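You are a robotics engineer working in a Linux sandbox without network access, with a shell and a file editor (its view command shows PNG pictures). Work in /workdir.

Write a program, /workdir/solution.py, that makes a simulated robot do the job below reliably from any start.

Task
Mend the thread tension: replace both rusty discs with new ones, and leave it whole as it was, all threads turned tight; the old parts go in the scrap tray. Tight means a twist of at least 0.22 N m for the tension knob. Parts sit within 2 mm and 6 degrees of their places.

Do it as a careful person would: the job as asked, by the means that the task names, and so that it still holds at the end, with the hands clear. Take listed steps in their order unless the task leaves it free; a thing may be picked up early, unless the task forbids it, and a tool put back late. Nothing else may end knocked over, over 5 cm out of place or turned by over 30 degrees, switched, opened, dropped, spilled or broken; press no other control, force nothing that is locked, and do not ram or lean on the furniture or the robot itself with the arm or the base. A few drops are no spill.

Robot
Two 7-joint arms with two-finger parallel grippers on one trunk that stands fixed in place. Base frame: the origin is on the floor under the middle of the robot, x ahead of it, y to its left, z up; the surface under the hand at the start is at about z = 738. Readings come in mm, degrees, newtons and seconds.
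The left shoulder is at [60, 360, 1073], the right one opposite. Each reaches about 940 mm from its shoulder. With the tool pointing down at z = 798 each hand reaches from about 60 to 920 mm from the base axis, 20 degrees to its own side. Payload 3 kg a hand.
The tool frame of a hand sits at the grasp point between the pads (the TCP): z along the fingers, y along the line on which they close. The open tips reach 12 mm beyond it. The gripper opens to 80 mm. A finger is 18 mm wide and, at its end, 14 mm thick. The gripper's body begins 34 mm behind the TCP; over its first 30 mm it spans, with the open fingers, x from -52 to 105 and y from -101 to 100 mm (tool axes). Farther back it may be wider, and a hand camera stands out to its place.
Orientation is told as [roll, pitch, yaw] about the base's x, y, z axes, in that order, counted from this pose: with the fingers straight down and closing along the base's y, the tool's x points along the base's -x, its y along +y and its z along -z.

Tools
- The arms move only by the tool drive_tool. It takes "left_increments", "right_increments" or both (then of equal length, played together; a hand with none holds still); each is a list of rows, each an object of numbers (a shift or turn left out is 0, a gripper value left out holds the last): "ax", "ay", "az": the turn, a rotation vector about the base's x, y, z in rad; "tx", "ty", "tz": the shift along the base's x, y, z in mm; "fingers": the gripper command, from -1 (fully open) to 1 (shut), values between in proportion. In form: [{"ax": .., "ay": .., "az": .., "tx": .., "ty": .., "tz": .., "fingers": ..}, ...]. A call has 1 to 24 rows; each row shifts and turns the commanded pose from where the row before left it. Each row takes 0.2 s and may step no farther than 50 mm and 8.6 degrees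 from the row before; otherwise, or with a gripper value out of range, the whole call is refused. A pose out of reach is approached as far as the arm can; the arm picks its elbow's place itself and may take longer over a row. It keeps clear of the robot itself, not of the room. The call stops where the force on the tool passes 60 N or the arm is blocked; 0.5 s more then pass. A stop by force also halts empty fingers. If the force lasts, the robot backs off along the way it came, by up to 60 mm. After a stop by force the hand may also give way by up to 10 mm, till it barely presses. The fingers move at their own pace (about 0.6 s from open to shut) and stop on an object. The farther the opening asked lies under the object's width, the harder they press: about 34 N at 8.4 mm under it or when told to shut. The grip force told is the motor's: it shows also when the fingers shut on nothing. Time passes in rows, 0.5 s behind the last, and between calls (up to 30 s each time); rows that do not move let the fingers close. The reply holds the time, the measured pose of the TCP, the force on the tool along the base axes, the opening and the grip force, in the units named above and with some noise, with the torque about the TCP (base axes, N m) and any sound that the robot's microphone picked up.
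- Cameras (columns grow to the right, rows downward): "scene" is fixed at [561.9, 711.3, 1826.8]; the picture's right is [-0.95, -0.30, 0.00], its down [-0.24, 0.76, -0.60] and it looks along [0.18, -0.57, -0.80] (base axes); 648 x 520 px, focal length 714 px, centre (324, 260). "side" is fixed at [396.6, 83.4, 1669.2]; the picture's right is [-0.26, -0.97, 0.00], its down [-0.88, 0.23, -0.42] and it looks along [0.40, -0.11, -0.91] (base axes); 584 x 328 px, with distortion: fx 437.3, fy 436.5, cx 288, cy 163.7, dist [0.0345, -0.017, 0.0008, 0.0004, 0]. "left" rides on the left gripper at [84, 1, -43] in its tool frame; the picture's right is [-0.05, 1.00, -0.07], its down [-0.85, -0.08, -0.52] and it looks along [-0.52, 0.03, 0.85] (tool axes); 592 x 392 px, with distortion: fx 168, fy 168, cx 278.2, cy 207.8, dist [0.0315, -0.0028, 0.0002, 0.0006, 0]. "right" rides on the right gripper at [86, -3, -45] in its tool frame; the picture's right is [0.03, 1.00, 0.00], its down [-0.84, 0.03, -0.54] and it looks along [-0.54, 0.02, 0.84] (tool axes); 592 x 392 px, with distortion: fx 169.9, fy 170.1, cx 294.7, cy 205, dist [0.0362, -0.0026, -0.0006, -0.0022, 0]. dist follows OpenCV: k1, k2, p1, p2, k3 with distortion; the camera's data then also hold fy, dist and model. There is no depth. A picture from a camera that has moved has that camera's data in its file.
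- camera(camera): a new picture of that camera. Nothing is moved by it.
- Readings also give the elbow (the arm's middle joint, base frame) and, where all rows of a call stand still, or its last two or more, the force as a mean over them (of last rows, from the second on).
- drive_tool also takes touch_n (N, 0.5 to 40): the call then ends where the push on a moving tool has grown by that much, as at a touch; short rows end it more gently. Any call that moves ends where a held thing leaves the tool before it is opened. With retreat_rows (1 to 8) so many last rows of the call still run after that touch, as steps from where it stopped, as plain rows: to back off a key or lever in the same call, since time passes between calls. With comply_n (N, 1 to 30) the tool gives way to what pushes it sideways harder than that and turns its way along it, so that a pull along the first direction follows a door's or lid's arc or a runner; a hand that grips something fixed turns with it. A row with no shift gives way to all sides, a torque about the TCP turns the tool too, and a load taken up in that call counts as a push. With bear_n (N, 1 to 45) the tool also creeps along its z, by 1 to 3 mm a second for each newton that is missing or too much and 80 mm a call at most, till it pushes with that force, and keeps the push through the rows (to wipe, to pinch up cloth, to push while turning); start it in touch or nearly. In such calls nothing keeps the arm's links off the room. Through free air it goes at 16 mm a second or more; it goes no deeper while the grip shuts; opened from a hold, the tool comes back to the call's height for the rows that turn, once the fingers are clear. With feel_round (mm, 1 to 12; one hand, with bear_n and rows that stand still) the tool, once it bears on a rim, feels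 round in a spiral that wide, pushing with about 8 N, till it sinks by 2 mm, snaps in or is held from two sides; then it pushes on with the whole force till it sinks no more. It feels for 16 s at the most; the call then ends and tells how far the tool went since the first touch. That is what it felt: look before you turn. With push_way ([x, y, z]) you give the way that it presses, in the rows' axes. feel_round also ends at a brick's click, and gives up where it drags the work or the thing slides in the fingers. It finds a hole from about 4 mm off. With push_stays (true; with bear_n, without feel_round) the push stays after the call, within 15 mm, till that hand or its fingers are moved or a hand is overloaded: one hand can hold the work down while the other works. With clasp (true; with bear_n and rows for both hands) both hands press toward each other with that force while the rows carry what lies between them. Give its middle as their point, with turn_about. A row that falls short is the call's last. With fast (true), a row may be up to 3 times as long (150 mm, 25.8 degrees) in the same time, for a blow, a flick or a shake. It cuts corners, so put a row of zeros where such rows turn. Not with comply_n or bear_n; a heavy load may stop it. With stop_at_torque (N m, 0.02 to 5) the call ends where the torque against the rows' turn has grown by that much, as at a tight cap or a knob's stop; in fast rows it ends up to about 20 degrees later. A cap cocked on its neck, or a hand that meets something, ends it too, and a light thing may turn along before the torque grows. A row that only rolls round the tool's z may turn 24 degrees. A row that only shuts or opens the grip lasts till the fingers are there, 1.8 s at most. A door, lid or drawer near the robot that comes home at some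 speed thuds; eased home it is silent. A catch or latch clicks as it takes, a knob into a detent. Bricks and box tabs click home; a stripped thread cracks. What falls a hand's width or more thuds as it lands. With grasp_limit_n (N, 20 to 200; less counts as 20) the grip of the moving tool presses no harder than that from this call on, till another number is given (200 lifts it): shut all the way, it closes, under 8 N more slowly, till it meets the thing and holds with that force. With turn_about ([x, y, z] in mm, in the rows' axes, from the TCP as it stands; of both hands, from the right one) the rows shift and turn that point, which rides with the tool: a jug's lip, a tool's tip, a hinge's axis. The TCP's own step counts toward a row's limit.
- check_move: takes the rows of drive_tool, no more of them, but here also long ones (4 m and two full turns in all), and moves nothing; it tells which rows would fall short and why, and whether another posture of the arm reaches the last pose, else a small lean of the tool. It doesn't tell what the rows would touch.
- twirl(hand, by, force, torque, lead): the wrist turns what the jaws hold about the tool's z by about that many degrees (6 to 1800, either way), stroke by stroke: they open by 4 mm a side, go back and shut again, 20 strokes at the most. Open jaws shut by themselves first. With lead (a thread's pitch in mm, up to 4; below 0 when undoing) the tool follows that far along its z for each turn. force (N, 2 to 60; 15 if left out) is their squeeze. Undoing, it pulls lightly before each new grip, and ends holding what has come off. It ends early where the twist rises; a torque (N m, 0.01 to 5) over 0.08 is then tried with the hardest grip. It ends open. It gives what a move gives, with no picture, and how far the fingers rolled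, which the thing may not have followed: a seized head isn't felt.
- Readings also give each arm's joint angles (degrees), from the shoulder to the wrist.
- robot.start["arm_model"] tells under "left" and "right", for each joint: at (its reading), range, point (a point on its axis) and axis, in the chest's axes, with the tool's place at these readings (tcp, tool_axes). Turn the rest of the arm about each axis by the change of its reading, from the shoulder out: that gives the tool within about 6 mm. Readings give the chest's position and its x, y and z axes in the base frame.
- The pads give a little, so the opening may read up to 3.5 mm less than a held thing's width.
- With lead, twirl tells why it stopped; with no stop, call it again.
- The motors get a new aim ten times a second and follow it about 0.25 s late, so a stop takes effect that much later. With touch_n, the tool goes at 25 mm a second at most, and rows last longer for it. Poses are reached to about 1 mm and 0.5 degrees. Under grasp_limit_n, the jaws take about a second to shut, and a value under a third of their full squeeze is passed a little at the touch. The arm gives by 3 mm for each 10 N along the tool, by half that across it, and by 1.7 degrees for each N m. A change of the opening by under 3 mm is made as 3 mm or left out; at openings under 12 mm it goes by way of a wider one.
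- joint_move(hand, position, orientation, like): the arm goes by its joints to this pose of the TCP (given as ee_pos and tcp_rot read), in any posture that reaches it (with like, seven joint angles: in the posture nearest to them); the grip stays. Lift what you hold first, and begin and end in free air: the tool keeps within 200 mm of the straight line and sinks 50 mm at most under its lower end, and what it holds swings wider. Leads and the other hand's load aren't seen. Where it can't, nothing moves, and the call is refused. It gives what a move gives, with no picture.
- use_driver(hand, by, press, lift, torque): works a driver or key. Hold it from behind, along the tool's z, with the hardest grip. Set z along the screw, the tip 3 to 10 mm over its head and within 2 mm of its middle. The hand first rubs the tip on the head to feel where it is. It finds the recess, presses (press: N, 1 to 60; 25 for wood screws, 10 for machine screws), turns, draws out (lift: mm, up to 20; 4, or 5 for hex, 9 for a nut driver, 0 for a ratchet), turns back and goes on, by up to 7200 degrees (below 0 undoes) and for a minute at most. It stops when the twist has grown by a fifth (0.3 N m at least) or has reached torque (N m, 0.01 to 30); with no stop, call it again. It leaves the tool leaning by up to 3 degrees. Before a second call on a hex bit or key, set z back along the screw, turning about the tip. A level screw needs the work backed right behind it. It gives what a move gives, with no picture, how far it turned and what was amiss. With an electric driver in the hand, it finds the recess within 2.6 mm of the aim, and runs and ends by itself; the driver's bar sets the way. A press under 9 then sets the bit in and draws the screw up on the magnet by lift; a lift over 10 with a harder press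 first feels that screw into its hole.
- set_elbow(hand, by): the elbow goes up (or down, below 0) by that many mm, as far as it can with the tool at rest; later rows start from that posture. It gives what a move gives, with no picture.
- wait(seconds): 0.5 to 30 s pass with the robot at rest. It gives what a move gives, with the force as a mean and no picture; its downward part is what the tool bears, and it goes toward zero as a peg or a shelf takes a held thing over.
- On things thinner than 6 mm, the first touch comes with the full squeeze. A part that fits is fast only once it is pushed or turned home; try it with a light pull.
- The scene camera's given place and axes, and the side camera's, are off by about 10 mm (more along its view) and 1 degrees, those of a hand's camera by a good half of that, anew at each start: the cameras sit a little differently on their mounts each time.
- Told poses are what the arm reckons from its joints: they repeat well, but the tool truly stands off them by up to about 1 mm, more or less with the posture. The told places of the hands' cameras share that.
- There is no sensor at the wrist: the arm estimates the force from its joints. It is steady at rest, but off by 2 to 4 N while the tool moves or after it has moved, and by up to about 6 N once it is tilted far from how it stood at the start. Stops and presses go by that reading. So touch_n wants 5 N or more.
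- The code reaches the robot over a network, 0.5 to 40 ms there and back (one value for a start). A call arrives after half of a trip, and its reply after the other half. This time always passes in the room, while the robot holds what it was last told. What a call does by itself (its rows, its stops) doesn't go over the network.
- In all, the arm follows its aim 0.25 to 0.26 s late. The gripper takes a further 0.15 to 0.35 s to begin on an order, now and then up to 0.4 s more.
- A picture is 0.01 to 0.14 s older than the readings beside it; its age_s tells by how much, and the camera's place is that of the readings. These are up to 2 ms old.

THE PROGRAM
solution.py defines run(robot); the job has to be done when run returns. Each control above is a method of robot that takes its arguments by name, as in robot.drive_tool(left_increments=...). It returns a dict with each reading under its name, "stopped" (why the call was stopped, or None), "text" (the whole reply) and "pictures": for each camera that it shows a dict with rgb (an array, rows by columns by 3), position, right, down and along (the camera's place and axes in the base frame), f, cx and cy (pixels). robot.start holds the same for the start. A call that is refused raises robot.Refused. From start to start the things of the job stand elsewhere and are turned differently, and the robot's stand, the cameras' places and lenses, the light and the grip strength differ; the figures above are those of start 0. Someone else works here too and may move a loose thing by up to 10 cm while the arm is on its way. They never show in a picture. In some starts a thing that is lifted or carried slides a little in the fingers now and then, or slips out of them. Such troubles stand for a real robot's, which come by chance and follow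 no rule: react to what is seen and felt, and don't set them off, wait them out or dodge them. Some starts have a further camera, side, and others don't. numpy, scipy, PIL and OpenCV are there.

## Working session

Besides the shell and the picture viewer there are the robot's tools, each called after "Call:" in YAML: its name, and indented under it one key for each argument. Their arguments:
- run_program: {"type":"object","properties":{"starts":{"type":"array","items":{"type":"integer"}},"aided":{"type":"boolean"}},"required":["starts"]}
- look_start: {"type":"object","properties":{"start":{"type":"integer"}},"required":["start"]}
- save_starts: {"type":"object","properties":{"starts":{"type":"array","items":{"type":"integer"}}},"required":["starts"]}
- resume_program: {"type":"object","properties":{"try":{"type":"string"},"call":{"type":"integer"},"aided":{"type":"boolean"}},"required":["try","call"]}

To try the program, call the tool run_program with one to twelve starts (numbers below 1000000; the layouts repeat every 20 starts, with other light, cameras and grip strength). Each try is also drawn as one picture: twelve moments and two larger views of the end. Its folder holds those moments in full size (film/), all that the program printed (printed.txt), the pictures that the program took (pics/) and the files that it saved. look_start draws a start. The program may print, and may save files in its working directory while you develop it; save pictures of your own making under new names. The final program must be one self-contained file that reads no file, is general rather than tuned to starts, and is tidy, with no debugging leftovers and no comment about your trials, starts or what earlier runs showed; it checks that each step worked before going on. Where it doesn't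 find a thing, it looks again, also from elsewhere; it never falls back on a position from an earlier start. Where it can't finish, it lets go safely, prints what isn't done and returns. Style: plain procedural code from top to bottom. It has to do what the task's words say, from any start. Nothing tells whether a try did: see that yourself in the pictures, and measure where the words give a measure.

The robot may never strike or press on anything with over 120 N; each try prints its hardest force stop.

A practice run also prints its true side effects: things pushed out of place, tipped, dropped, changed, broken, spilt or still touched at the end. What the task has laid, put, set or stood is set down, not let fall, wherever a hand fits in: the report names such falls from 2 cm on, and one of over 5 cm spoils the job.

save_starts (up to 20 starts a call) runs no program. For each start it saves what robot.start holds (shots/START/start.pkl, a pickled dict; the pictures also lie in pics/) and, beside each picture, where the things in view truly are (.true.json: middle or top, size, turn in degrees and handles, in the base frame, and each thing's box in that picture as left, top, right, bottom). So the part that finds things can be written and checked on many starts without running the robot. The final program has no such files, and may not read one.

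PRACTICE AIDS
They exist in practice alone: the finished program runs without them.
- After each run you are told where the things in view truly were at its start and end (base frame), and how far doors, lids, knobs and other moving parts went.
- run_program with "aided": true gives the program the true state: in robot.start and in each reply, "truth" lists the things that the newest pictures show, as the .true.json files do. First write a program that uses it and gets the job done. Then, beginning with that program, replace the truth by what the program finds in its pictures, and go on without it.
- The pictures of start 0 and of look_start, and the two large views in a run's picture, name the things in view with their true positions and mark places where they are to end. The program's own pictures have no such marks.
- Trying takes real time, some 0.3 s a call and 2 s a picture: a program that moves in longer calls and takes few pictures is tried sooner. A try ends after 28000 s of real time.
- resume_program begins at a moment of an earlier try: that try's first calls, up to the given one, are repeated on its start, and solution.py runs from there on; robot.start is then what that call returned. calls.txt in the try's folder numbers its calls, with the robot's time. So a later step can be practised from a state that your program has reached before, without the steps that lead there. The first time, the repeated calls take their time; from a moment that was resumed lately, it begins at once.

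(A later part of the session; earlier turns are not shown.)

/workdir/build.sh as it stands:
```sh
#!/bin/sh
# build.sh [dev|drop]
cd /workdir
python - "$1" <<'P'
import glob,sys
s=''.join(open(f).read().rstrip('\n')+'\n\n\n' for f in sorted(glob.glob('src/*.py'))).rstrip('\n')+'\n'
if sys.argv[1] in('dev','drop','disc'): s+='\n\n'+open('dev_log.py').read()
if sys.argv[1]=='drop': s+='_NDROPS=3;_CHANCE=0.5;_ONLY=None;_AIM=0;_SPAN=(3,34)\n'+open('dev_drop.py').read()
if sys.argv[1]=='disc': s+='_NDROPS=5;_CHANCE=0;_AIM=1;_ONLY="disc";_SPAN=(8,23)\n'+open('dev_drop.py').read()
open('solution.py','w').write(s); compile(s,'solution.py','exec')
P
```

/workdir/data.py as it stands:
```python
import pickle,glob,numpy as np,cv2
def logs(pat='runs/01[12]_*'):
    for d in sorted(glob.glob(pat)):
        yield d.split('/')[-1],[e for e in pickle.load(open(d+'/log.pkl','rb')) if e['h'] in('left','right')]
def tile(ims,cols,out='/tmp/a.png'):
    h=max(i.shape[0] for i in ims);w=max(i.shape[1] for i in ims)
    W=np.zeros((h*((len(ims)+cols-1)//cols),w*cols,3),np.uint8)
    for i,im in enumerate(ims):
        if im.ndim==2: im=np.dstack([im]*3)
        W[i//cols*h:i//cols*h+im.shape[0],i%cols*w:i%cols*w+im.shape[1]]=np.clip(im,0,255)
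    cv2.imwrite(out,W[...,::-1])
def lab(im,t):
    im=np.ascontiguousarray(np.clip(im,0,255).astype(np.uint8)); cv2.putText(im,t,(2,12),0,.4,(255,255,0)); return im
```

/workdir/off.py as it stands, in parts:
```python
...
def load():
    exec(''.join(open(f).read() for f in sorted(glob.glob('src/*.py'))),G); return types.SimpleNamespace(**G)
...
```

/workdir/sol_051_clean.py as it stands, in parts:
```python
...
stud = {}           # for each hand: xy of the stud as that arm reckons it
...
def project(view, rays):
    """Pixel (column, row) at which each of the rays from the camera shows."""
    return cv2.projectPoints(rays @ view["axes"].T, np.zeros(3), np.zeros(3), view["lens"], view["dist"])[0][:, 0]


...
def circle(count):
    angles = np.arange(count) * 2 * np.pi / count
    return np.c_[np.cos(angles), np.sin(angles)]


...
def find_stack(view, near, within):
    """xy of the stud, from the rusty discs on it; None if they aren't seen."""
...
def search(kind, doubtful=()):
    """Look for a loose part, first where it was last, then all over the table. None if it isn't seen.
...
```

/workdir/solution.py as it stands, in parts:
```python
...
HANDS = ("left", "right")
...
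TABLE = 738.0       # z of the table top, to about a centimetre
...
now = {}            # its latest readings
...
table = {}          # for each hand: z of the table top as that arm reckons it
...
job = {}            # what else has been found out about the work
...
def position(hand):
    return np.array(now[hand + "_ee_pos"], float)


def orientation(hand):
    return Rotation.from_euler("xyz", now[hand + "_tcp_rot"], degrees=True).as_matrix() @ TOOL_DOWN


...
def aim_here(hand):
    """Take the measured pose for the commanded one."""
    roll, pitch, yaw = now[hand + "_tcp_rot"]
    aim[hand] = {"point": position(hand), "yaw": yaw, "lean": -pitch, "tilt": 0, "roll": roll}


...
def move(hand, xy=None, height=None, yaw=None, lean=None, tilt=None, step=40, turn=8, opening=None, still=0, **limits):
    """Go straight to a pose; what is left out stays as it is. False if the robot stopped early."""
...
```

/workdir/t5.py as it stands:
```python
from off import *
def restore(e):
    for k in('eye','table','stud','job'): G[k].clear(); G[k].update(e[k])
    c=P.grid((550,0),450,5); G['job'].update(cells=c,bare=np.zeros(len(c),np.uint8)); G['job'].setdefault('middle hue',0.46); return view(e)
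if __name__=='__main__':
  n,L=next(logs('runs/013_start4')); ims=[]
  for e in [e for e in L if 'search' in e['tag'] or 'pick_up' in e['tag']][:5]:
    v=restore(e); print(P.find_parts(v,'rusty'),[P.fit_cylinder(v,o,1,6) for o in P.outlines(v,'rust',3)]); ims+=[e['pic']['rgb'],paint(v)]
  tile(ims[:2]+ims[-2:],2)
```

Call:
run_program:
  starts: [152,153,154,155,156,157,158,159,160,161,162,163]

```text
start 152: the program ran to its end; ended at 699 s after 437 calls; force stops 0; side effects: none; picture: runs/053_start152/film.png
truly, at the start (base frame, mm): tension disc middle [582.0, -275.0, 756.0], turned -78.0 degrees; tension disc middle [610.0, -338.0, 756.0], turned 131.0 degrees; spring cup middle [659.0, -77.0, 805.0], turned -94.0 degrees; tension spring middle [659.0, -77.0, 817.0], turned -94.0 degrees; tension knob middle [659.0, -77.0, 842.0], turned -48.0 degrees; rusty disc middle [659.0, -77.0, 795.0], turned -94.0 degrees; rusty disc middle [659.0, -77.0, 799.0], turned -94.0 degrees; scrap tray top [610.0, 115.0, 738.0], turned -132.0 degrees; peg board middle [596.0, -307.0, 748.0], turned -66.0 degrees; scrap tray middle [610.0, 115.0, 746.0], turned -132.0 degrees; leaflet middle [833.0, -22.0, 864.0], turned -93.0 degrees
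truly, at the end (base frame, mm): tension disc middle [660.0, -77.0, 795.0], turned -79.0 degrees; tension disc middle [659.0, -76.0, 799.0], turned 130.0 degrees; spring cup middle [659.0, -77.0, 805.0], turned -95.0 degrees; tension spring middle [659.0, -77.0, 817.0], turned -95.0 degrees; tension knob middle [659.0, -77.0, 841.0], turned -166.0 degrees; rusty disc middle [615.0, 115.0, 740.0], turned -95.0 degrees; rusty disc middle [615.0, 116.0, 744.0], turned -95.0 degrees; scrap tray top [611.0, 116.0, 738.0], turned -132.0 degrees; peg board middle [596.0, -307.0, 748.0], turned -66.0 degrees

start 153: the program ran to its end; ended at 701 s after 418 calls; force stops 0; side effects: none; picture: runs/053_start153/film.png
truly, at the start (base frame, mm): tension disc middle [770.0, -170.0, 759.0], turned -79.0 degrees; tension disc middle [762.0, -237.0, 759.0], turned -99.0 degrees; spring cup middle [767.0, -58.0, 808.0], turned -92.0 degrees; tension spring middle [767.0, -58.0, 821.0], turned -92.0 degrees; tension knob middle [767.0, -58.0, 844.0], turned -92.0 degrees; rusty disc middle [767.0, -58.0, 798.0], turned -92.0 degrees; rusty disc middle [767.0, -58.0, 802.0], turned -92.0 degrees; scrap tray top [655.0, 173.0, 742.0], turned -65.0 degrees; scrap tray middle [655.0, 173.0, 750.0], turned -65.0 degrees; peg board middle [766.0, -204.0, 751.0], turned -97.0 degrees
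truly, at the end (base frame, mm): tension disc middle [768.0, -58.0, 802.0], turned -79.0 degrees; tension disc middle [768.0, -58.0, 798.0], turned -99.0 degrees; spring cup middle [767.0, -58.0, 808.0], turned -92.0 degrees; tension spring middle [768.0, -58.0, 821.0], turned -91.0 degrees; tension knob middle [767.0, -58.0, 844.0], turned -111.0 degrees; rusty disc middle [661.0, 171.0, 744.0], turned -91.0 degrees; rusty disc middle [661.0, 171.0, 747.0], turned -91.0 degrees; scrap tray top [655.0, 173.0, 742.0], turned -65.0 degrees

start 154: the program ran to its end; ended at 750 s after 444 calls; force stops 0; side effects: none; picture: runs/053_start154/film.png
truly, at the start (base frame, mm): tension disc middle [590.0, -239.0, 761.0], turned -129.0 degrees; tension disc middle [556.0, -301.0, 761.0], turned 86.0 degrees; spring cup middle [616.0, 22.0, 813.0], turned -89.0 degrees; tension spring middle [616.0, 22.0, 825.0], turned -89.0 degrees; tension knob middle [616.0, 22.0, 852.0], turned 58.0 degrees; rusty disc middle [616.0, 22.0, 802.0], turned -89.0 degrees; rusty disc middle [616.0, 22.0, 806.0], turned -89.0 degrees; scrap tray top [482.0, 229.0, 742.0], turned -58.0 degrees; peg board middle [573.0, -270.0, 753.0], turned -118.0 degrees; scrap tray middle [482.0, 229.0, 751.0], turned -58.0 degrees; leaflet middle [820.0, -75.0, 881.0], turned -81.0 degrees
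truly, at the end (base frame, mm): tension disc middle [616.0, 22.0, 802.0], turned -129.0 degrees; tension disc middle [616.0, 23.0, 806.0], turned 86.0 degrees; spring cup middle [616.0, 22.0, 812.0], turned -90.0 degrees; tension spring middle [616.0, 22.0, 825.0], turned -90.0 degrees; tension knob middle [616.0, 22.0, 850.0], turned 165.0 degrees; rusty disc middle [487.0, 227.0, 745.0], turned -90.0 degrees; rusty disc middle [487.0, 227.0, 749.0], turned -90.0 degrees; scrap tray top [481.0, 230.0, 742.0], turned -58.0 degrees; scrap tray middle [481.0, 230.0, 751.0], turned -58.0 degrees; peg board middle [573.0, -271.0, 753.0], turned -118.0 degrees

start 155: the program ran to its end; ended at 657 s after 408 calls; force stops 0; side effects: none; picture: runs/053_start155/film.png
truly, at the start (base frame, mm): tension disc middle [719.0, -237.0, 770.0], turned -79.0 degrees; tension disc middle [735.0, -299.0, 770.0], turned 94.0 degrees; spring cup middle [637.0, -71.0, 817.0], turned -87.0 degrees; tension spring middle [637.0, -71.0, 828.0], turned -87.0 degrees; tension knob middle [637.0, -71.0, 852.0], turned 59.0 degrees; rusty disc middle [637.0, -71.0, 807.0], turned -87.0 degrees; rusty disc middle [637.0, -71.0, 811.0], turned -87.0 degrees; scrap tray top [549.0, 189.0, 753.0], turned -122.0 degrees; scrap tray middle [549.0, 189.0, 762.0], turned -122.0 degrees; peg board middle [727.0, -268.0, 763.0], turned -76.0 degrees; leaflet middle [895.0, 45.0, 872.0], turned -77.0 degrees
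truly, at the end (base frame, mm): tension disc middle [638.0, -71.0, 811.0], turned -80.0 degrees; tension disc middle [638.0, -71.0, 807.0], turned 93.0 degrees; spring cup middle [638.0, -71.0, 817.0], turned -87.0 degrees; tension spring middle [638.0, -71.0, 828.0], turned -87.0 degrees; tension knob middle [637.0, -71.0, 851.0], turned -93.0 degrees; rusty disc middle [552.0, 183.0, 755.0], turned -85.0 degrees; rusty disc middle [552.0, 183.0, 759.0], turned -81.0 degrees; scrap tray top [550.0, 190.0, 753.0], turned -122.0 degrees; scrap tray middle [550.0, 190.0, 762.0], turned -122.0 degrees

start 156: the program ran to its end; ended at 710 s after 423 calls; force stops 0; side effects: none; picture: runs/053_start156/film.png
truly, at the start (base frame, mm): tension disc middle [636.0, -126.0, 765.0], turned -87.0 degrees; tension disc middle [666.0, -189.0, 765.0], turned 127.0 degrees; spring cup middle [756.0, 4.0, 816.0], turned -100.0 degrees; tension spring middle [756.0, 4.0, 828.0], turned -100.0 degrees; tension knob middle [756.0, 4.0, 852.0], turned -100.0 degrees; rusty disc middle [756.0, 4.0, 805.0], turned -100.0 degrees; rusty disc middle [756.0, 4.0, 809.0], turned -100.0 degrees; scrap tray top [748.0, 223.0, 747.0], turned -70.0 degrees; scrap tray middle [748.0, 223.0, 756.0], turned -70.0 degrees; peg board middle [650.0, -158.0, 758.0], turned -65.0 degrees
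truly, at the end (base frame, mm): tension disc middle [756.0, 4.0, 805.0], turned -90.0 degrees; tension disc middle [756.0, 4.0, 809.0], turned 127.0 degrees; spring cup middle [756.0, 4.0, 816.0], turned -102.0 degrees; tension spring middle [756.0, 3.0, 828.0], turned -103.0 degrees; tension knob middle [756.0, 4.0, 852.0], turned 148.0 degrees; rusty disc middle [752.0, 222.0, 749.0], turned -100.0 degrees; rusty disc middle [752.0, 222.0, 753.0], turned -100.0 degrees; scrap tray top [748.0, 223.0, 747.0], turned -70.0 degrees

start 157: the program ran to its end; ended at 823 s after 506 calls; force stops 0; side effects: tension old1 was dropped, not set down; picture: runs/053_start157/film.png
truly, at the start (base frame, mm): tension disc middle [674.0, -162.0, 761.0], turned 63.0 degrees; tension disc middle [633.0, -221.0, 761.0], turned 82.0 degrees; spring cup middle [672.0, -31.0, 814.0], turned -97.0 degrees; tension spring middle [672.0, -31.0, 827.0], turned -97.0 degrees; tension knob middle [672.0, -31.0, 853.0], turned -50.0 degrees; rusty disc middle [672.0, -31.0, 803.0], turned -97.0 degrees; rusty disc middle [672.0, -31.0, 807.0], turned -97.0 degrees; scrap tray top [753.0, 173.0, 742.0], turned -46.0 degrees; scrap tray middle [753.0, 173.0, 750.0], turned -46.0 degrees; peg board middle [654.0, -192.0, 752.0], turned -124.0 degrees
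truly, at the end (base frame, mm): tension disc middle [672.0, -30.0, 807.0], turned 62.0 degrees; tension disc middle [672.0, -31.0, 803.0], turned 84.0 degrees; spring cup middle [672.0, -31.0, 813.0], turned -98.0 degrees; tension spring middle [672.0, -31.0, 826.0], turned -98.0 degrees; tension knob middle [672.0, -31.0, 852.0], turned -110.0 degrees; rusty disc middle [759.0, 171.0, 744.0], turned -67.0 degrees; rusty disc middle [732.0, 7.0, 745.0], turned -101.0 degrees; scrap tray top [753.0, 173.0, 742.0], turned -46.0 degrees

start 158: the program ran to its end; ended at 710 s after 443 calls; force stops 0; side effects: none; picture: runs/053_start158/film.png
truly, at the start (base frame, mm): tension disc middle [582.0, -224.0, 756.0], turned -52.0 degrees; tension disc middle [613.0, -292.0, 756.0], turned 96.0 degrees; spring cup middle [674.0, -67.0, 810.0], turned -84.0 degrees; tension spring middle [674.0, -67.0, 823.0], turned -84.0 degrees; tension knob middle [674.0, -67.0, 851.0], turned -146.0 degrees; rusty disc middle [674.0, -67.0, 798.0], turned -84.0 degrees; rusty disc middle [674.0, -67.0, 803.0], turned -84.0 degrees; scrap tray top [634.0, 147.0, 736.0], turned -104.0 degrees; peg board middle [598.0, -258.0, 747.0], turned -65.0 degrees; scrap tray middle [634.0, 147.0, 744.0], turned -104.0 degrees
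truly, at the end (base frame, mm): tension disc middle [674.0, -66.0, 798.0], turned -52.0 degrees; tension disc middle [674.0, -67.0, 803.0], turned 96.0 degrees; spring cup middle [675.0, -67.0, 809.0], turned -77.0 degrees; tension spring middle [675.0, -67.0, 823.0], turned -80.0 degrees; tension knob middle [674.0, -67.0, 849.0], turned -5.0 degrees; rusty disc middle [638.0, 145.0, 738.0], turned -84.0 degrees; rusty disc middle [639.0, 145.0, 742.0], turned -83.0 degrees; scrap tray top [634.0, 148.0, 736.0], turned -104.0 degrees; peg board middle [598.0, -258.0, 747.0], turned -65.0 degrees

start 159: the program ran to its end; ended at 778 s after 493 calls; force stops 0; side effects: none; picture: runs/053_start159/film.png
truly, at the start (base frame, mm): tension disc middle [667.0, -298.0, 762.0], turned -106.0 degrees; tension disc middle [651.0, -363.0, 762.0], turned 72.0 degrees; spring cup middle [775.0, -122.0, 810.0], turned -90.0 degrees; tension spring middle [775.0, -122.0, 822.0], turned -90.0 degrees; tension knob middle [775.0, -122.0, 847.0], turned -123.0 degrees; rusty disc middle [775.0, -122.0, 800.0], turned -90.0 degrees; rusty disc middle [775.0, -122.0, 804.0], turned -90.0 degrees; scrap tray top [742.0, 125.0, 745.0], turned -104.0 degrees; scrap tray middle [742.0, 125.0, 753.0], turned -104.0 degrees; peg board middle [659.0, -330.0, 754.0], turned -104.0 degrees
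truly, at the end (base frame, mm): tension disc middle [775.0, -122.0, 800.0], turned -107.0 degrees; tension disc middle [775.0, -122.0, 804.0], turned 73.0 degrees; spring cup middle [775.0, -123.0, 810.0], turned -91.0 degrees; tension spring middle [775.0, -123.0, 822.0], turned -91.0 degrees; tension knob middle [775.0, -122.0, 846.0], turned -93.0 degrees; rusty disc middle [737.0, 119.0, 747.0], turned -66.0 degrees; rusty disc middle [738.0, 119.0, 751.0], turned -65.0 degrees; scrap tray top [743.0, 125.0, 745.0], turned -104.0 degrees; peg board middle [659.0, -330.0, 754.0], turned -104.0 degrees

start 160: the program ran to its end; ended at 728 s after 444 calls; force stops 0; side effects: none; picture: runs/053_start160/film.png
truly, at the start (base frame, mm): tension disc middle [782.0, -177.0, 759.0], turned -93.0 degrees; tension disc middle [790.0, -243.0, 759.0], turned 113.0 degrees; spring cup middle [770.0, 15.0, 806.0], turned -103.0 degrees; tension spring middle [770.0, 15.0, 818.0], turned -103.0 degrees; tension knob middle [770.0, 15.0, 841.0], turned 68.0 degrees; rusty disc middle [770.0, 15.0, 796.0], turned -103.0 degrees; rusty disc middle [770.0, 15.0, 800.0], turned -103.0 degrees; scrap tray top [761.0, 198.0, 742.0], turned -133.0 degrees; peg board middle [786.0, -210.0, 751.0], turned -83.0 degrees; scrap tray middle [761.0, 198.0, 750.0], turned -133.0 degrees
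truly, at the end (base frame, mm): tension disc middle [770.0, 14.0, 800.0], turned -94.0 degrees; tension disc middle [770.0, 14.0, 796.0], turned 112.0 degrees; spring cup middle [770.0, 15.0, 806.0], turned -105.0 degrees; tension spring middle [770.0, 14.0, 818.0], turned -104.0 degrees; tension knob middle [770.0, 15.0, 841.0], turned -88.0 degrees; rusty disc middle [767.0, 200.0, 744.0], turned -104.0 degrees; rusty disc middle [767.0, 199.0, 747.0], turned -104.0 degrees; scrap tray top [761.0, 198.0, 742.0], turned -133.0 degrees; ratchet strap middle [389.0, -793.0, 753.0], turned -103.0 degrees

start 161: the program ran to its end; ended at 722 s after 430 calls; force stops 0; side effects: none; picture: runs/053_start161/film.png
truly, at the start (base frame, mm): tension disc middle [834.0, -202.0, 756.0], turned -64.0 degrees; tension disc middle [846.0, -269.0, 756.0], turned -71.0 degrees; spring cup middle [782.0, 11.0, 805.0], turned -76.0 degrees; tension spring middle [782.0, 11.0, 818.0], turned -76.0 degrees; tension knob middle [782.0, 11.0, 843.0], turned 109.0 degrees; rusty disc middle [782.0, 11.0, 795.0], turned -76.0 degrees; rusty disc middle [782.0, 11.0, 799.0], turned -76.0 degrees; scrap tray top [706.0, 194.0, 739.0], turned -43.0 degrees; scrap tray middle [706.0, 194.0, 747.0], turned -43.0 degrees
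truly, at the end (base frame, mm): tension disc middle [783.0, 11.0, 795.0], turned -65.0 degrees; tension disc middle [783.0, 11.0, 799.0], turned -73.0 degrees; spring cup middle [782.0, 11.0, 805.0], turned -73.0 degrees; tension spring middle [783.0, 11.0, 817.0], turned -82.0 degrees; tension knob middle [782.0, 11.0, 841.0], turned -169.0 degrees; rusty disc middle [713.0, 194.0, 741.0], turned -79.0 degrees; rusty disc middle [714.0, 194.0, 745.0], turned -79.0 degrees; scrap tray top [708.0, 194.0, 739.0], turned -43.0 degrees

start 162: the program ran to its end; ended at 730 s after 440 calls; force stops 0; side effects: none; picture: runs/053_start162/film.png
truly, at the start (base frame, mm): tension disc middle [789.0, -115.0, 752.0], turned 79.0 degrees; tension disc middle [770.0, -179.0, 752.0], turned 79.0 degrees; spring cup middle [713.0, 101.0, 800.0], turned -83.0 degrees; tension spring middle [713.0, 101.0, 812.0], turned -83.0 degrees; tension knob middle [713.0, 101.0, 836.0], turned -13.0 degrees; rusty disc middle [713.0, 101.0, 790.0], turned -83.0 degrees; rusty disc middle [713.0, 101.0, 794.0], turned -83.0 degrees; scrap tray top [683.0, 275.0, 735.0], turned -53.0 degrees; scrap tray middle [683.0, 275.0, 743.0], turned -53.0 degrees
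truly, at the end (base frame, mm): tension disc middle [713.0, 100.0, 794.0], turned 74.0 degrees; tension disc middle [713.0, 100.0, 790.0], turned 75.0 degrees; spring cup middle [713.0, 100.0, 800.0], turned -84.0 degrees; tension spring middle [713.0, 100.0, 812.0], turned -85.0 degrees; tension knob middle [713.0, 101.0, 835.0], turned -55.0 degrees; rusty disc middle [690.0, 274.0, 737.0], turned -83.0 degrees; rusty disc middle [691.0, 274.0, 741.0], turned -83.0 degrees; scrap tray top [683.0, 276.0, 735.0], turned -53.0 degrees; scrap tray middle [683.0, 276.0, 743.0], turned -53.0 degrees

start 163: the program ran to its end; ended at 796 s after 495 calls; force stops 0; side effects: none; picture: runs/053_start163/film.png
truly, at the start (base frame, mm): tension disc middle [697.0, -162.0, 759.0], turned -56.0 degrees; tension disc middle [747.0, -215.0, 759.0], turned -63.0 degrees; spring cup middle [728.0, 58.0, 811.0], turned -79.0 degrees; tension spring middle [728.0, 58.0, 824.0], turned -79.0 degrees; tension knob middle [728.0, 58.0, 849.0], turned -79.0 degrees; rusty disc middle [728.0, 58.0, 800.0], turned -79.0 degrees; rusty disc middle [728.0, 58.0, 804.0], turned -79.0 degrees; scrap tray top [590.0, 205.0, 740.0], turned -74.0 degrees; peg board middle [722.0, -189.0, 750.0], turned -47.0 degrees; scrap tray middle [590.0, 205.0, 747.0], turned -74.0 degrees
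truly, at the end (base frame, mm): tension disc middle [728.0, 58.0, 800.0], turned -56.0 degrees; tension disc middle [728.0, 58.0, 804.0], turned -64.0 degrees; spring cup middle [729.0, 58.0, 811.0], turned -79.0 degrees; tension spring middle [729.0, 58.0, 824.0], turned -79.0 degrees; tension knob middle [728.0, 58.0, 849.0], turned -74.0 degrees; rusty disc middle [597.0, 205.0, 742.0], turned -80.0 degrees; rusty disc middle [596.0, 205.0, 746.0], turned -80.0 degrees; scrap tray top [592.0, 206.0, 740.0], turned -74.0 degrees; scrap tray middle [592.0, 206.0, 747.0], turned -74.0 degrees
```

```bash
cd /workdir && ls runs/053_start157/pics/*.png | xargs -n1 basename | tr '\n' ' '; python - <<'P'
from PIL import Image, ImageDraw
import glob
fs=[f for f in sorted(glob.glob('runs/053_start157/pics/*.png')) if '/000_' not in f][11:27]
W=Image.new('RGB',(592*4,392*4))
for i,k in enumerate(fs):
    im=Image.open(k).convert('RGB'); ImageDraw.Draw(im).text((5,5),k.split('/')[-1],fill='red')
    W.paste(im,(592*(i%4),392*(i//4)))
W.resize((1894,1254)).save('/tmp/m157.png')
P
```

```text
000_left.png 000_right.png 000_scene.png 000_side.png 006_left.png 008_left.png 014_right.png 016_right.png 029_left.png 032_left.png 044_right.png 047_right.png 050_right.png 131_right.png 156_right.png 184_right.png 210_right.png 228_right.png 231_right.png 233_right.png 239_left.png 252_left.png 255_left.png 269_left.png 280_left.png 283_left.png 298_left.png 300_left.png 303_left.png 305_left.png 309_right.png 312_right.png 314_right.png 316_right.png 319_right.png 348_right.png 351_right.png 384_right.png 387_right.png 418_right.png 422_right.png 
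```

View /tmp/m157.png

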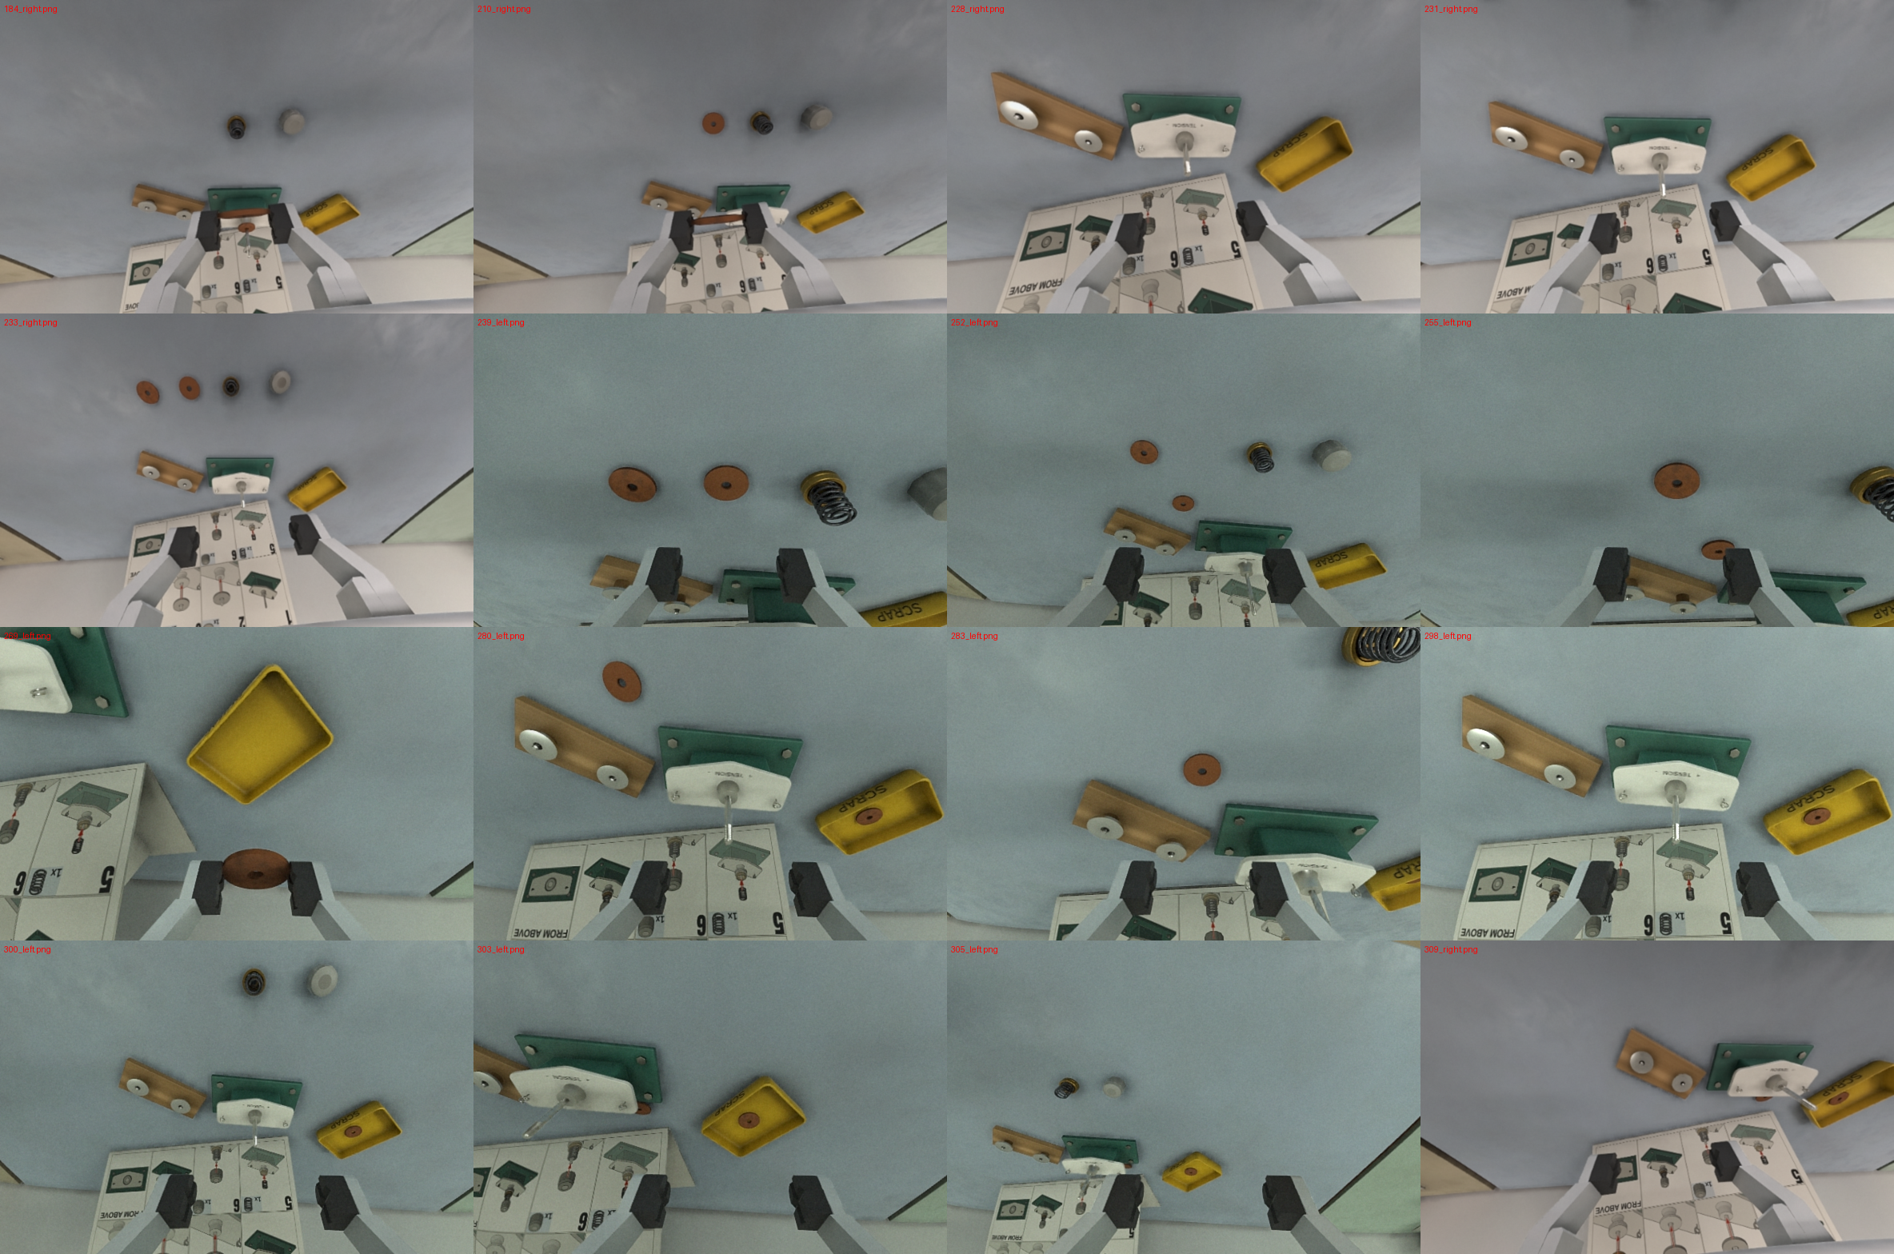

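```bash
cd /workdir && python - <<'P'
import glob,re,numpy as np
for f in sorted(glob.glob('runs/0*/trace.txt')):
    L=open(f).read().split('\n')
    st=None
    for l in L:
        m=re.search(r'\* find_stack.*-> \[\s*(\S+)\s+(\S+)\s*\]',l)
        if m: st=np.array([float(m[1]),float(m[2])]); break
    for i,l in enumerate(L):
        if 'left the tool' in l and 'DROP' not in l and not any('DROP' in x for x in L[max(0,i-3):i+1]):
            m=re.match(r'(\S+)\s+([lr]) (\S+) \d+ \[([^\]]*)\]',l)
            if not m or st is None: continue
            p=np.array(m[4].split(),float)
            nxt=next((x for x in L[i:] if '* search' in x or '* probe' in x),'')
            s=re.search(r'search \((\w+).*xy:\[([^\]]*)\] seat:(\S+).*upright:(\w+)',nxt)
            print(f.split('/')[1][:14],m[1],m[3][:34],np.round(p-np.r_[st,0]).astype(int), (s[1],np.round(np.array(s[2].split(),float)-st).astype(int).tolist(),s[3],s[4]) if s else nxt[8:50])
P
```

```text
013_start0 762.8 screw_on [  3  -1 126] probe (left) -> 114.80
017_start41 297.0 travel<carry<fit [  45 -166  153] probe (left) -> 57.70
018_start47 154.4 travel<carry<set_aside [-183   78  160] probe (right) -> 100.70
018_start48 340.1 thread_on<fit<put_together [ -2   0 131] probe (left) -> 65.30
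022_start66 186.2 travel<carry<set_aside [-103   45  150] probe (left) -> 92.10
026_start84 468.2 travel<carry<fit [-121   56  151] probe (right) -> 93.50
026_start85 243.6 lift_off<take_off_discs<take_apart [  2  -1 102] probe (right) -> 62.80
026_start87 206.8 set_fingers<set_aside<take_off_cup [ -1   1 160] probe (right) -> 100.50
026_start87 518.7 travel<carry<fit [-183   81  158] probe (right) -> 100.50
029_start99 187.9 set_down<set_aside<take_off_knob [-177   83   55] probe (right) -> 93.40
031_start13 412.1 lift_off<pick_up<fetch [   4 -113   49] ('disc', [4, -115], '19.68', 'True')
033_start106 447.3 travel<carry<fit [-175   -3  121] probe (left) -> 64.00
033_start114 198.7 set_down<set_aside<take_off_knob [-180   77   98] probe (left) -> 99.60
033_start114 237.6 travel<carry<set_aside [-128   -2  158] probe (left) -> 69.20
033_start114 501.4 travel<carry<fit [-128  -34  137] probe (left) -> 77.60
047_start223 461.2 lift_off<lift_off<pick_up [   6 -123   22] ('disc', [26, -91], '0', 'True')
048_start234 232.6 travel<carry<set_aside [-101    2  158] probe (left) -> 69.40
048_start235 162.3 set_down<set_aside<take_off_knob [-180   81   55] probe (right) -> 90.20
049_start236 489.7 travel<carry<carry [-128 -146  155] probe (left) -> 59.70
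050_start236 465.0 travel<carry<carry [-240   22  155] probe (left) -> 63.60
050_start236 517.5 travel<carry<carry [-165   25  156] probe (left) -> 63.50
050_start236 640.6 lift_off<lift_off<pick_up [24 41 80] ('disc', [20, 37], '47.16', 'True')
```

```bash
cd /workdir && cat ed.py && cat dev_drop.py && ./build.sh && cat >> solution.py <<'P'


def run(robot):
    global bot
    import pickle
    bot = robot
    now.update(robot.start)
    job.update({"scale": 1.07})
    for hand in HANDS:
        table[hand] = TABLE
        aim_here(hand)
    out=[]
    move("left", (480, 130), 330, opening=44)
    move("right", (480, -130), 330, yaw=90, lean=80, opening=80)
    for yaw,lean in ((0,0),(90,0),(-90,0),(-90,80)):
        move("left", yaw=yaw, lean=lean, still=2)
        r=robot.camera(camera="right")
        out.append((r["pictures"]["right"], position("left"), orientation("left")))
    pickle.dump(out,open("hand.pkl","wb"))
P
```

```text
import re,glob
def setfn(name,code):
    """replace (or delete) a top-level function in src/"""
    for f in sorted(glob.glob('/workdir/src/*.py')):
        s=open(f).read(); m=re.search(r'^def %s\(.*?(?=^def |^# -|\Z)'%name,s,re.S|re.M)
        if m:
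            open(f,'w').write(s[:m.start()]+(code.strip('\n')+'\n\n\n' if code.strip() else '')+s[m.end():]); return
    raise SystemExit('no function '+name)
def sub(a,b):
    n=0
    for f in sorted(glob.glob('/workdir/src/*.py')):
        s=open(f).read(); n+=s.count(a); open(f,'w').write(s.replace(a,b))
    if n!=1: print('!! sub count',n,a[:60])
_rng=np.random.default_rng(); _left=[_NDROPS]; _count=[None]
_lift=lift_off
def lift_off(hand,height):
    _count[0]=int(_rng.integers(*_SPAN)) if _left[0] and gap(hand)>12 and (not _ONLY or _kind[0]==_ONLY) and _rng.random()<_CHANCE else None
    return _lift(hand,height)
_drive0=drive
def drive(hand,rows,**lim):
    if _count[0] is not None and (any(r.get('fingers',1)<1 for r in rows) or 'bear_n' in lim or lim.get('touch_n')==6): _count[0]=None
    if _count[0] is not None:
        k=_count[0]
        if k<min(len(rows),20):
            _count[0]=None; _left[0]-=1; _t('* DROP left the tool',k,len(rows))
            rows=[dict(r) for r in rows[:k+2]]+[{},{},{}]; rows[k]['fingers']=1-(gap(hand)+8)/40
            _drive0(hand,rows); _drive0(hand,[{'fingers':1},{}]); return False
        _count[0]-=min(len(rows),20)
    return _drive0(hand,rows,**lim)
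_kind=[None]; _pick0=pick_up
def pick_up(hand,kind,*a):
    _kind[0]=kind; r=_pick0(hand,kind,*a); _kind[0]=None; return r
_fit0=fit
def fit(kind,seat):
    if _ONLY=='disc' and kind=='cup': raise RuntimeError('discs ok')
    return _fit0(kind,seat)
_carry0=carry
def carry(hand,kind,xy,*a,**k):
    if kind=='disc' and _left[0] and distance(xy,stud[hand])<1 and _AIM:
        _count[0]=None; _left[0]-=1
        if _rng.random()<0.5:
            b=job['base']; u=max(b[1]-b[0],b[2]-b[1],key=np.linalg.norm); u=u/np.linalg.norm(u)
            to=stud[hand]+u*_rng.choice([-1,1])*_rng.uniform(10,45)+_rng.uniform(-10,10,2)
        else:
            b=job['board']; to=b.mean(0)+(b[1]-b[0])*_rng.uniform(-.5,.5)+(b[2]-b[1])*_rng.uniform(-.5,.5)
        if least_lean(hand,to,150)<=aim[hand]['lean']:
            _carry0(hand,kind,to,*a,**k); _t('* DROP left the tool'); set_fingers(hand,gap(hand)+8); set_fingers(hand,0); return False
        _left[0]+=1
    return _carry0(hand,kind,xy,*a,**k)
```

Call:
run_program:
  starts: [0]
  aided: true

```text
start 0: the program ran to its end; ended at 20 s after 11 calls; force stops 0; side effects: none; picture: runs/054_start0/film.png
truly, at the start (base frame, mm): tension disc middle [782.0, -177.0, 759.0], turned -93.0 degrees; tension disc middle [790.0, -243.0, 759.0], turned 113.0 degrees; spring cup middle [770.0, 15.0, 806.0], turned -103.0 degrees; tension spring middle [770.0, 15.0, 818.0], turned -103.0 degrees; tension knob middle [770.0, 15.0, 841.0], turned 68.0 degrees; rusty disc middle [770.0, 15.0, 796.0], turned -103.0 degrees; rusty disc middle [770.0, 15.0, 800.0], turned -103.0 degrees; scrap tray top [761.0, 198.0, 742.0], turned -133.0 degrees; peg board middle [786.0, -210.0, 751.0], turned -83.0 degrees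; scrap tray middle [761.0, 198.0, 750.0], turned -133.0 degrees
truly, at the end (base frame, mm): tension disc middle [782.0, -177.0, 759.0], turned -93.0 degrees; tension disc middle [790.0, -243.0, 759.0], turned 113.0 degrees; spring cup middle [770.0, 15.0, 806.0], turned -103.0 degrees; tension spring middle [770.0, 15.0, 818.0], turned -103.0 degrees; tension knob middle [770.0, 15.0, 841.0], turned 68.0 degrees; rusty disc middle [770.0, 15.0, 800.0], turned -103.0 degrees; scrap tray top [761.0, 198.0, 742.0], turned -133.0 degrees; scrap tray middle [761.0, 198.0, 750.0], turned -133.0 degrees
```

```bash
cd /workdir && ./build.sh && python - <<'P'
import pickle,numpy as np,cv2
D=pickle.load(open('runs/054_start0/hand.pkl','rb'))
tiles=[]
for (pic,p,R),(a,b,c,off) in zip(D,((0,2,1,0),(1,2,0,0),(1,2,0,0),(0,1,2,-34))):
    ax=np.array([pic['right'],pic['down'],pic['along']],float); K=np.array([[pic['f'],0,pic['cx']],[0,pic['fy'],pic['cy']],[0,0,1]])
    A,B=np.meshgrid(np.arange(-150,150,.5),np.arange(-150,150,.5))
    P=np.zeros(A.shape+(3,)); P[...,a]=A; P[...,b]=B; P[...,c]=off
    rays=(p+P.reshape(-1,3)@R.T-pic['position'])@ax.T
    px=cv2.projectPoints(rays,np.zeros(3),np.zeros(3),K,np.array(pic['dist'],float))[0].reshape(*A.shape,2).astype(np.float32)
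    im=cv2.remap(pic['rgb'],px,None,cv2.INTER_CUBIC)[...,::-1].copy()
    for v in range(-100,101,50):
        q=int((v+150)*2); cv2.line(im,(q,0),(q,599),(0,0,255),1); cv2.line(im,(0,q),(599,q),(0,0,255),1)
    cv2.putText(im,'xyz'[a]+'xyz'[b]+str(np.round((pic['position']-p)@R)),(5,20),0,.6,(255,0,0),2)
    tiles.append(im)
cv2.imwrite('/tmp/hand.png',np.vstack([np.hstack(tiles[:2]),np.hstack(tiles[2:])]))
P
```

```text
(no output)
```

View /tmp/hand.png

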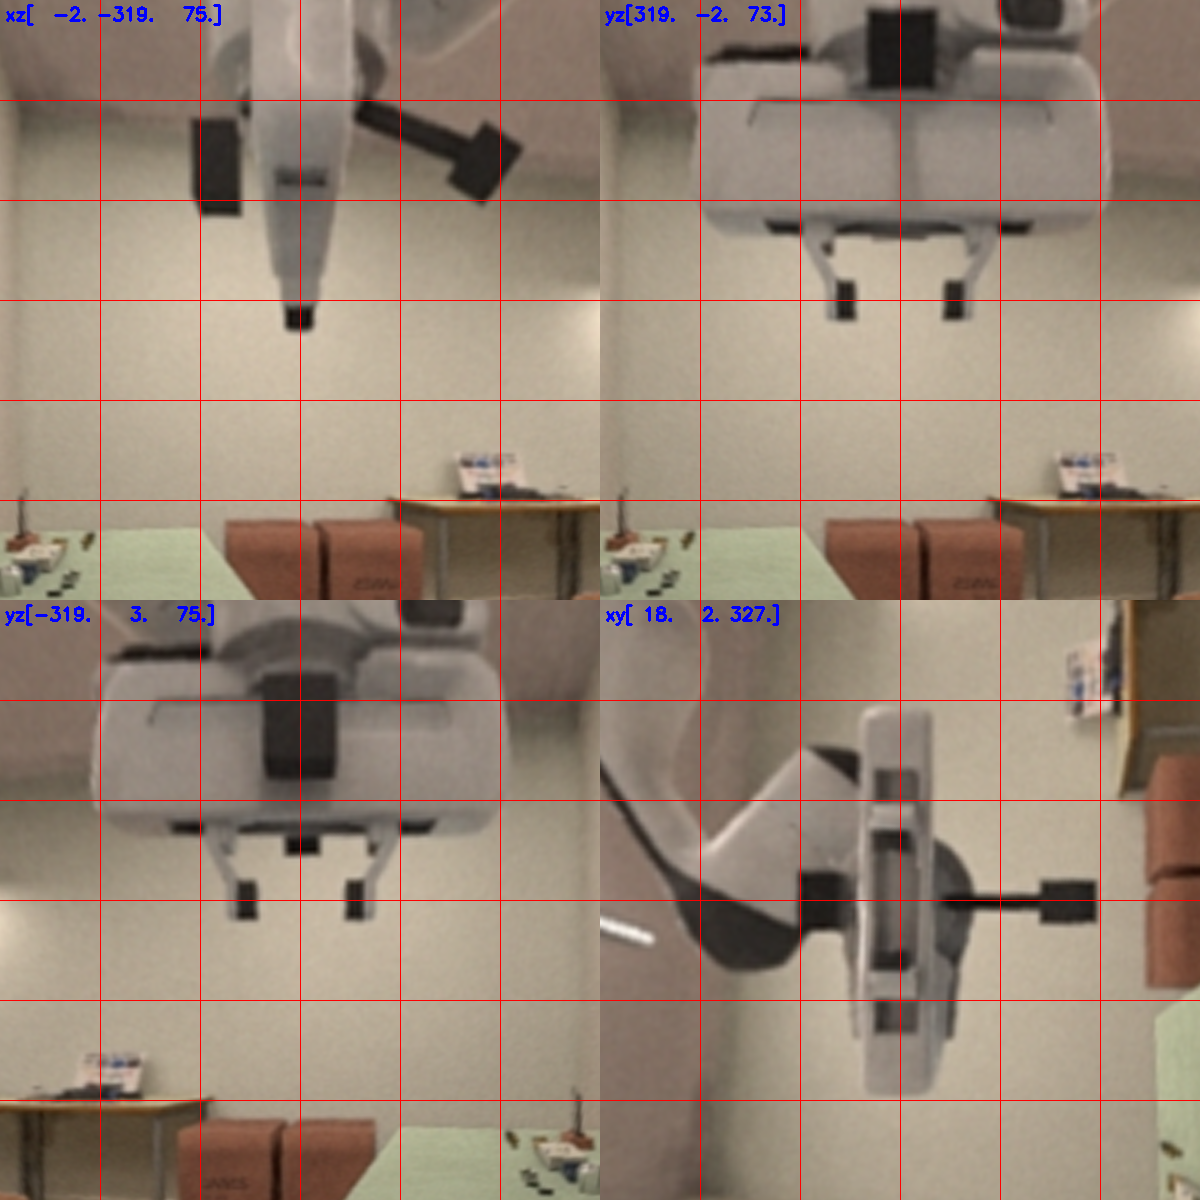

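```bash
cd /workdir && cat off.py; sed -n 1,25p t33.py; ls runs/052_start142; ls runs/*/log.pkl | wc -l; du -sh runs; df -h . | tail -1; nproc
```

```text
# offline harness: run the program's perception on logged pictures
from data import *
import types,sys
G={}
def load():
    exec(''.join(open(f).read() for f in sorted(glob.glob('src/*.py'))),G); return types.SimpleNamespace(**G)
P=load()
def T(e,n): return [t for t in e['truth'] if t['name']==n and 'centre' in t]
def view(e):
    G['bot']=types.SimpleNamespace(camera=lambda camera:{'pictures':{camera:e['pic']}}); P.now.update(e['now']); return P.look(e['h'])
COL=dict(bare=(60,60,90),steel=(255,255,255),green=(0,255,0),brown=(200,130,0),rust=(255,0,0),dark=(255,0,255))
def paint(v):
    im=np.zeros(v['bare'].shape+(3,),np.uint8)
    for k,c in COL.items(): im[v[k]]=c
    return im
np.set_printoptions(precision=1,suppress=True,linewidth=200)
from t5 import *
import sys,multiprocessing as mp,collections
def f(d):
    n,L=next(logs(d)); o=[]
    for i,e in enumerate(L[:60]):
        if not e['stud'] or not e['tag'].endswith('fetch<fit'): continue
        ts=T(e,'tension disc'); v=restore(e); rims=P.LOOKS['disc'][2]
        if not e['truth']:
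            if 'left the tool' in open(d+'/trace.txt').read(): continue
            b=P.job['board']; u=max(b[1]-b[0],b[2]-b[1],key=np.linalg.norm); ts=[dict(centre=np.r_[b.mean(0)+k*u,P.table[e['h']]+22],tilt=0) for k in(-.26,.26)]
        for t in ts:
            h=(t['centre'][2]-P.table[e['h']]); c=np.array(t['centre'][:2])
            if h>40 or h<5 or P.distance(c,v['place'])>1.1*v['place'][2] or P.share(v,'whole',c+22*P.circle(12),h)<1: continue
            k='tilt%d'%(round(min(t['tilt'],180-t['tilt'])/25)*25) if t['tilt'] not in(0,180) else 'peg' if h>17 else 'board'
            close=e['tag'][:4]=='look' and P.distance(c,P.position(e['h']))<15
            O=[x for x in P.outlines(v,'steel',9) if P.distance(P.to_plane(v,x,h).mean(0),c)<14]
            for x in O:
                seat=P.seat_of(v,x,'disc'); m=P.fit_body(v,x,P.body(rims,seat))[1]
                m2=P.fit_tipped(v,x,rims,min(seat,10),(25,40,55,70))['misfit'] if m>0.7 else m
                o.append((k,close,m,m-m2,n[9:],i,len(O)))
    return o
with mp.Pool(6) as p: R=sum(p.map(f,sorted(glob.glob('runs/04[789]*')+glob.glob('runs/033*')+glob.glob('runs/02[2369]*'))),[])
C=collections.defaultdict(list)
for r in R: C[r[:2]].append(r[2:])
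for k in sorted(C):
calls.txt
film
film.png
log.pkl
pics
printed.txt
solution.py
trace.txt
170
6.9G	runs
/dev/vda        252G  8.6G   73G  11% /
2
```

```bash
cd /workdir && cat t5.py data.py; cat > t34.py <<'P'
from t5 import *
import cv2
tiles=[]
for d in ['runs/052_start142','runs/050_start237','runs/050_start240']:
    n,L=next(logs(d))
    e=[e for e in L if e['tag'].startswith('take_apart')][-1]
    k=L.index(e) if 0 else [i for i,x in enumerate(L) if x is e][0]
    for e,h in ((L[k],P.PLATE_TOP),(L[k],6),(L[k+3],6)):
        v=restore(e); sc=P.job['scale']; b=P.job['base']; u=max(b[1]-b[0],b[2]-b[1],key=np.linalg.norm); u=u/np.linalg.norm(u)*np.sign(u[1]); w=np.array([u[1],-u[0]])
        A,B=np.meshgrid(np.arange(-80,80,.3),np.arange(-50,50,.3))
        xy=P.stud['left']+(A.reshape(-1,1)*u+B.reshape(-1,1)*w)*sc
        px=P.project(v,np.c_[xy,np.full(len(xy),h*sc)]-v['place']).reshape(*A.shape,2).astype(np.float32)
        im=cv2.remap(e['pic']['rgb'],px,None,cv2.INTER_CUBIC)[...,::-1].copy()
        for a in range(-80,81,10):
            for c in range(-50,51,10): cv2.circle(im,(int((a+80)/.3),int((c+50)/.3)),2 if a%50==0 or c==0 else 1,(0,0,255),-1)
        q=(np.c_[(b-P.stud['left'])@u,(b-P.stud['left'])@w]/sc+(80,50))/.3; cv2.polylines(im,[q.astype(np.int32)],True,(255,0,0))
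        tiles.append(im)
    print(n,sc,np.degrees(np.arctan2(-u[1],-u[0])))
cv2.imwrite('/tmp/geo.png',np.vstack([np.hstack(tiles[i:i+3]) for i in (0,3,6)]))
P
python t34.py; python - <<'P'
import json,glob,numpy as np
for f in sorted(glob.glob('/workdir/shots/*/pics/*scene.true.json'))[:22]:
    t=json.load(open(f)); t=t if isinstance(t,list) else t.get('things',t)
    l=[x for x in t if x['name']=='leaflet']; k=[x for x in t if x['name']=='tension knob']
    if l and k: print(f.split('/')[3],np.round(np.subtract(l[0]['centre'],k[0]['centre'])),{a:b for a,b in l[0].items() if a in('size','turn','tilt')})
P
```

```text
from off import *
def restore(e):
    for k in('eye','table','stud','job'): G[k].clear(); G[k].update(e[k])
    c=P.grid((550,0),450,5); G['job'].update(cells=c,bare=np.zeros(len(c),np.uint8)); G['job'].setdefault('middle hue',0.46); return view(e)
if __name__=='__main__':
  n,L=next(logs('runs/013_start4')); ims=[]
  for e in [e for e in L if 'search' in e['tag'] or 'pick_up' in e['tag']][:5]:
    v=restore(e); print(P.find_parts(v,'rusty'),[P.fit_cylinder(v,o,1,6) for o in P.outlines(v,'rust',3)]); ims+=[e['pic']['rgb'],paint(v)]
  tile(ims[:2]+ims[-2:],2)
import pickle,glob,numpy as np,cv2
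def logs(pat='runs/01[12]_*'):
    for d in sorted(glob.glob(pat)):
        yield d.split('/')[-1],[e for e in pickle.load(open(d+'/log.pkl','rb')) if e['h'] in('left','right')]
def tile(ims,cols,out='/tmp/a.png'):
    h=max(i.shape[0] for i in ims);w=max(i.shape[1] for i in ims)
    W=np.zeros((h*((len(ims)+cols-1)//cols),w*cols,3),np.uint8)
    for i,im in enumerate(ims):
        if im.ndim==2: im=np.dstack([im]*3)
        W[i//cols*h:i//cols*h+im.shape[0],i%cols*w:i%cols*w+im.shape[1]]=np.clip(im,0,255)
    cv2.imwrite(out,W[...,::-1])
def lab(im,t):
    im=np.ascontiguousarray(np.clip(im,0,255).astype(np.uint8)); cv2.putText(im,t,(2,12),0,.4,(255,255,0)); return im
052_start142 1.00544069640914 -84.79233
050_start237 1.1066376496191503 -98.3433
050_start240 0.997823721436343 -103.8913
1002 [234. 129.  27.] {'size': [417.0, 191.0, 263.0], 'tilt': 0}
1007 [186. -42.  21.] {'size': [426.0, 195.0, 269.0], 'tilt': 0}
1015 [258. 116.  20.] {'size': [389.0, 178.0, 246.0], 'tilt': 0}
1016 [229.  93.  20.] {'size': [405.0, 186.0, 256.0], 'tilt': 0}
```

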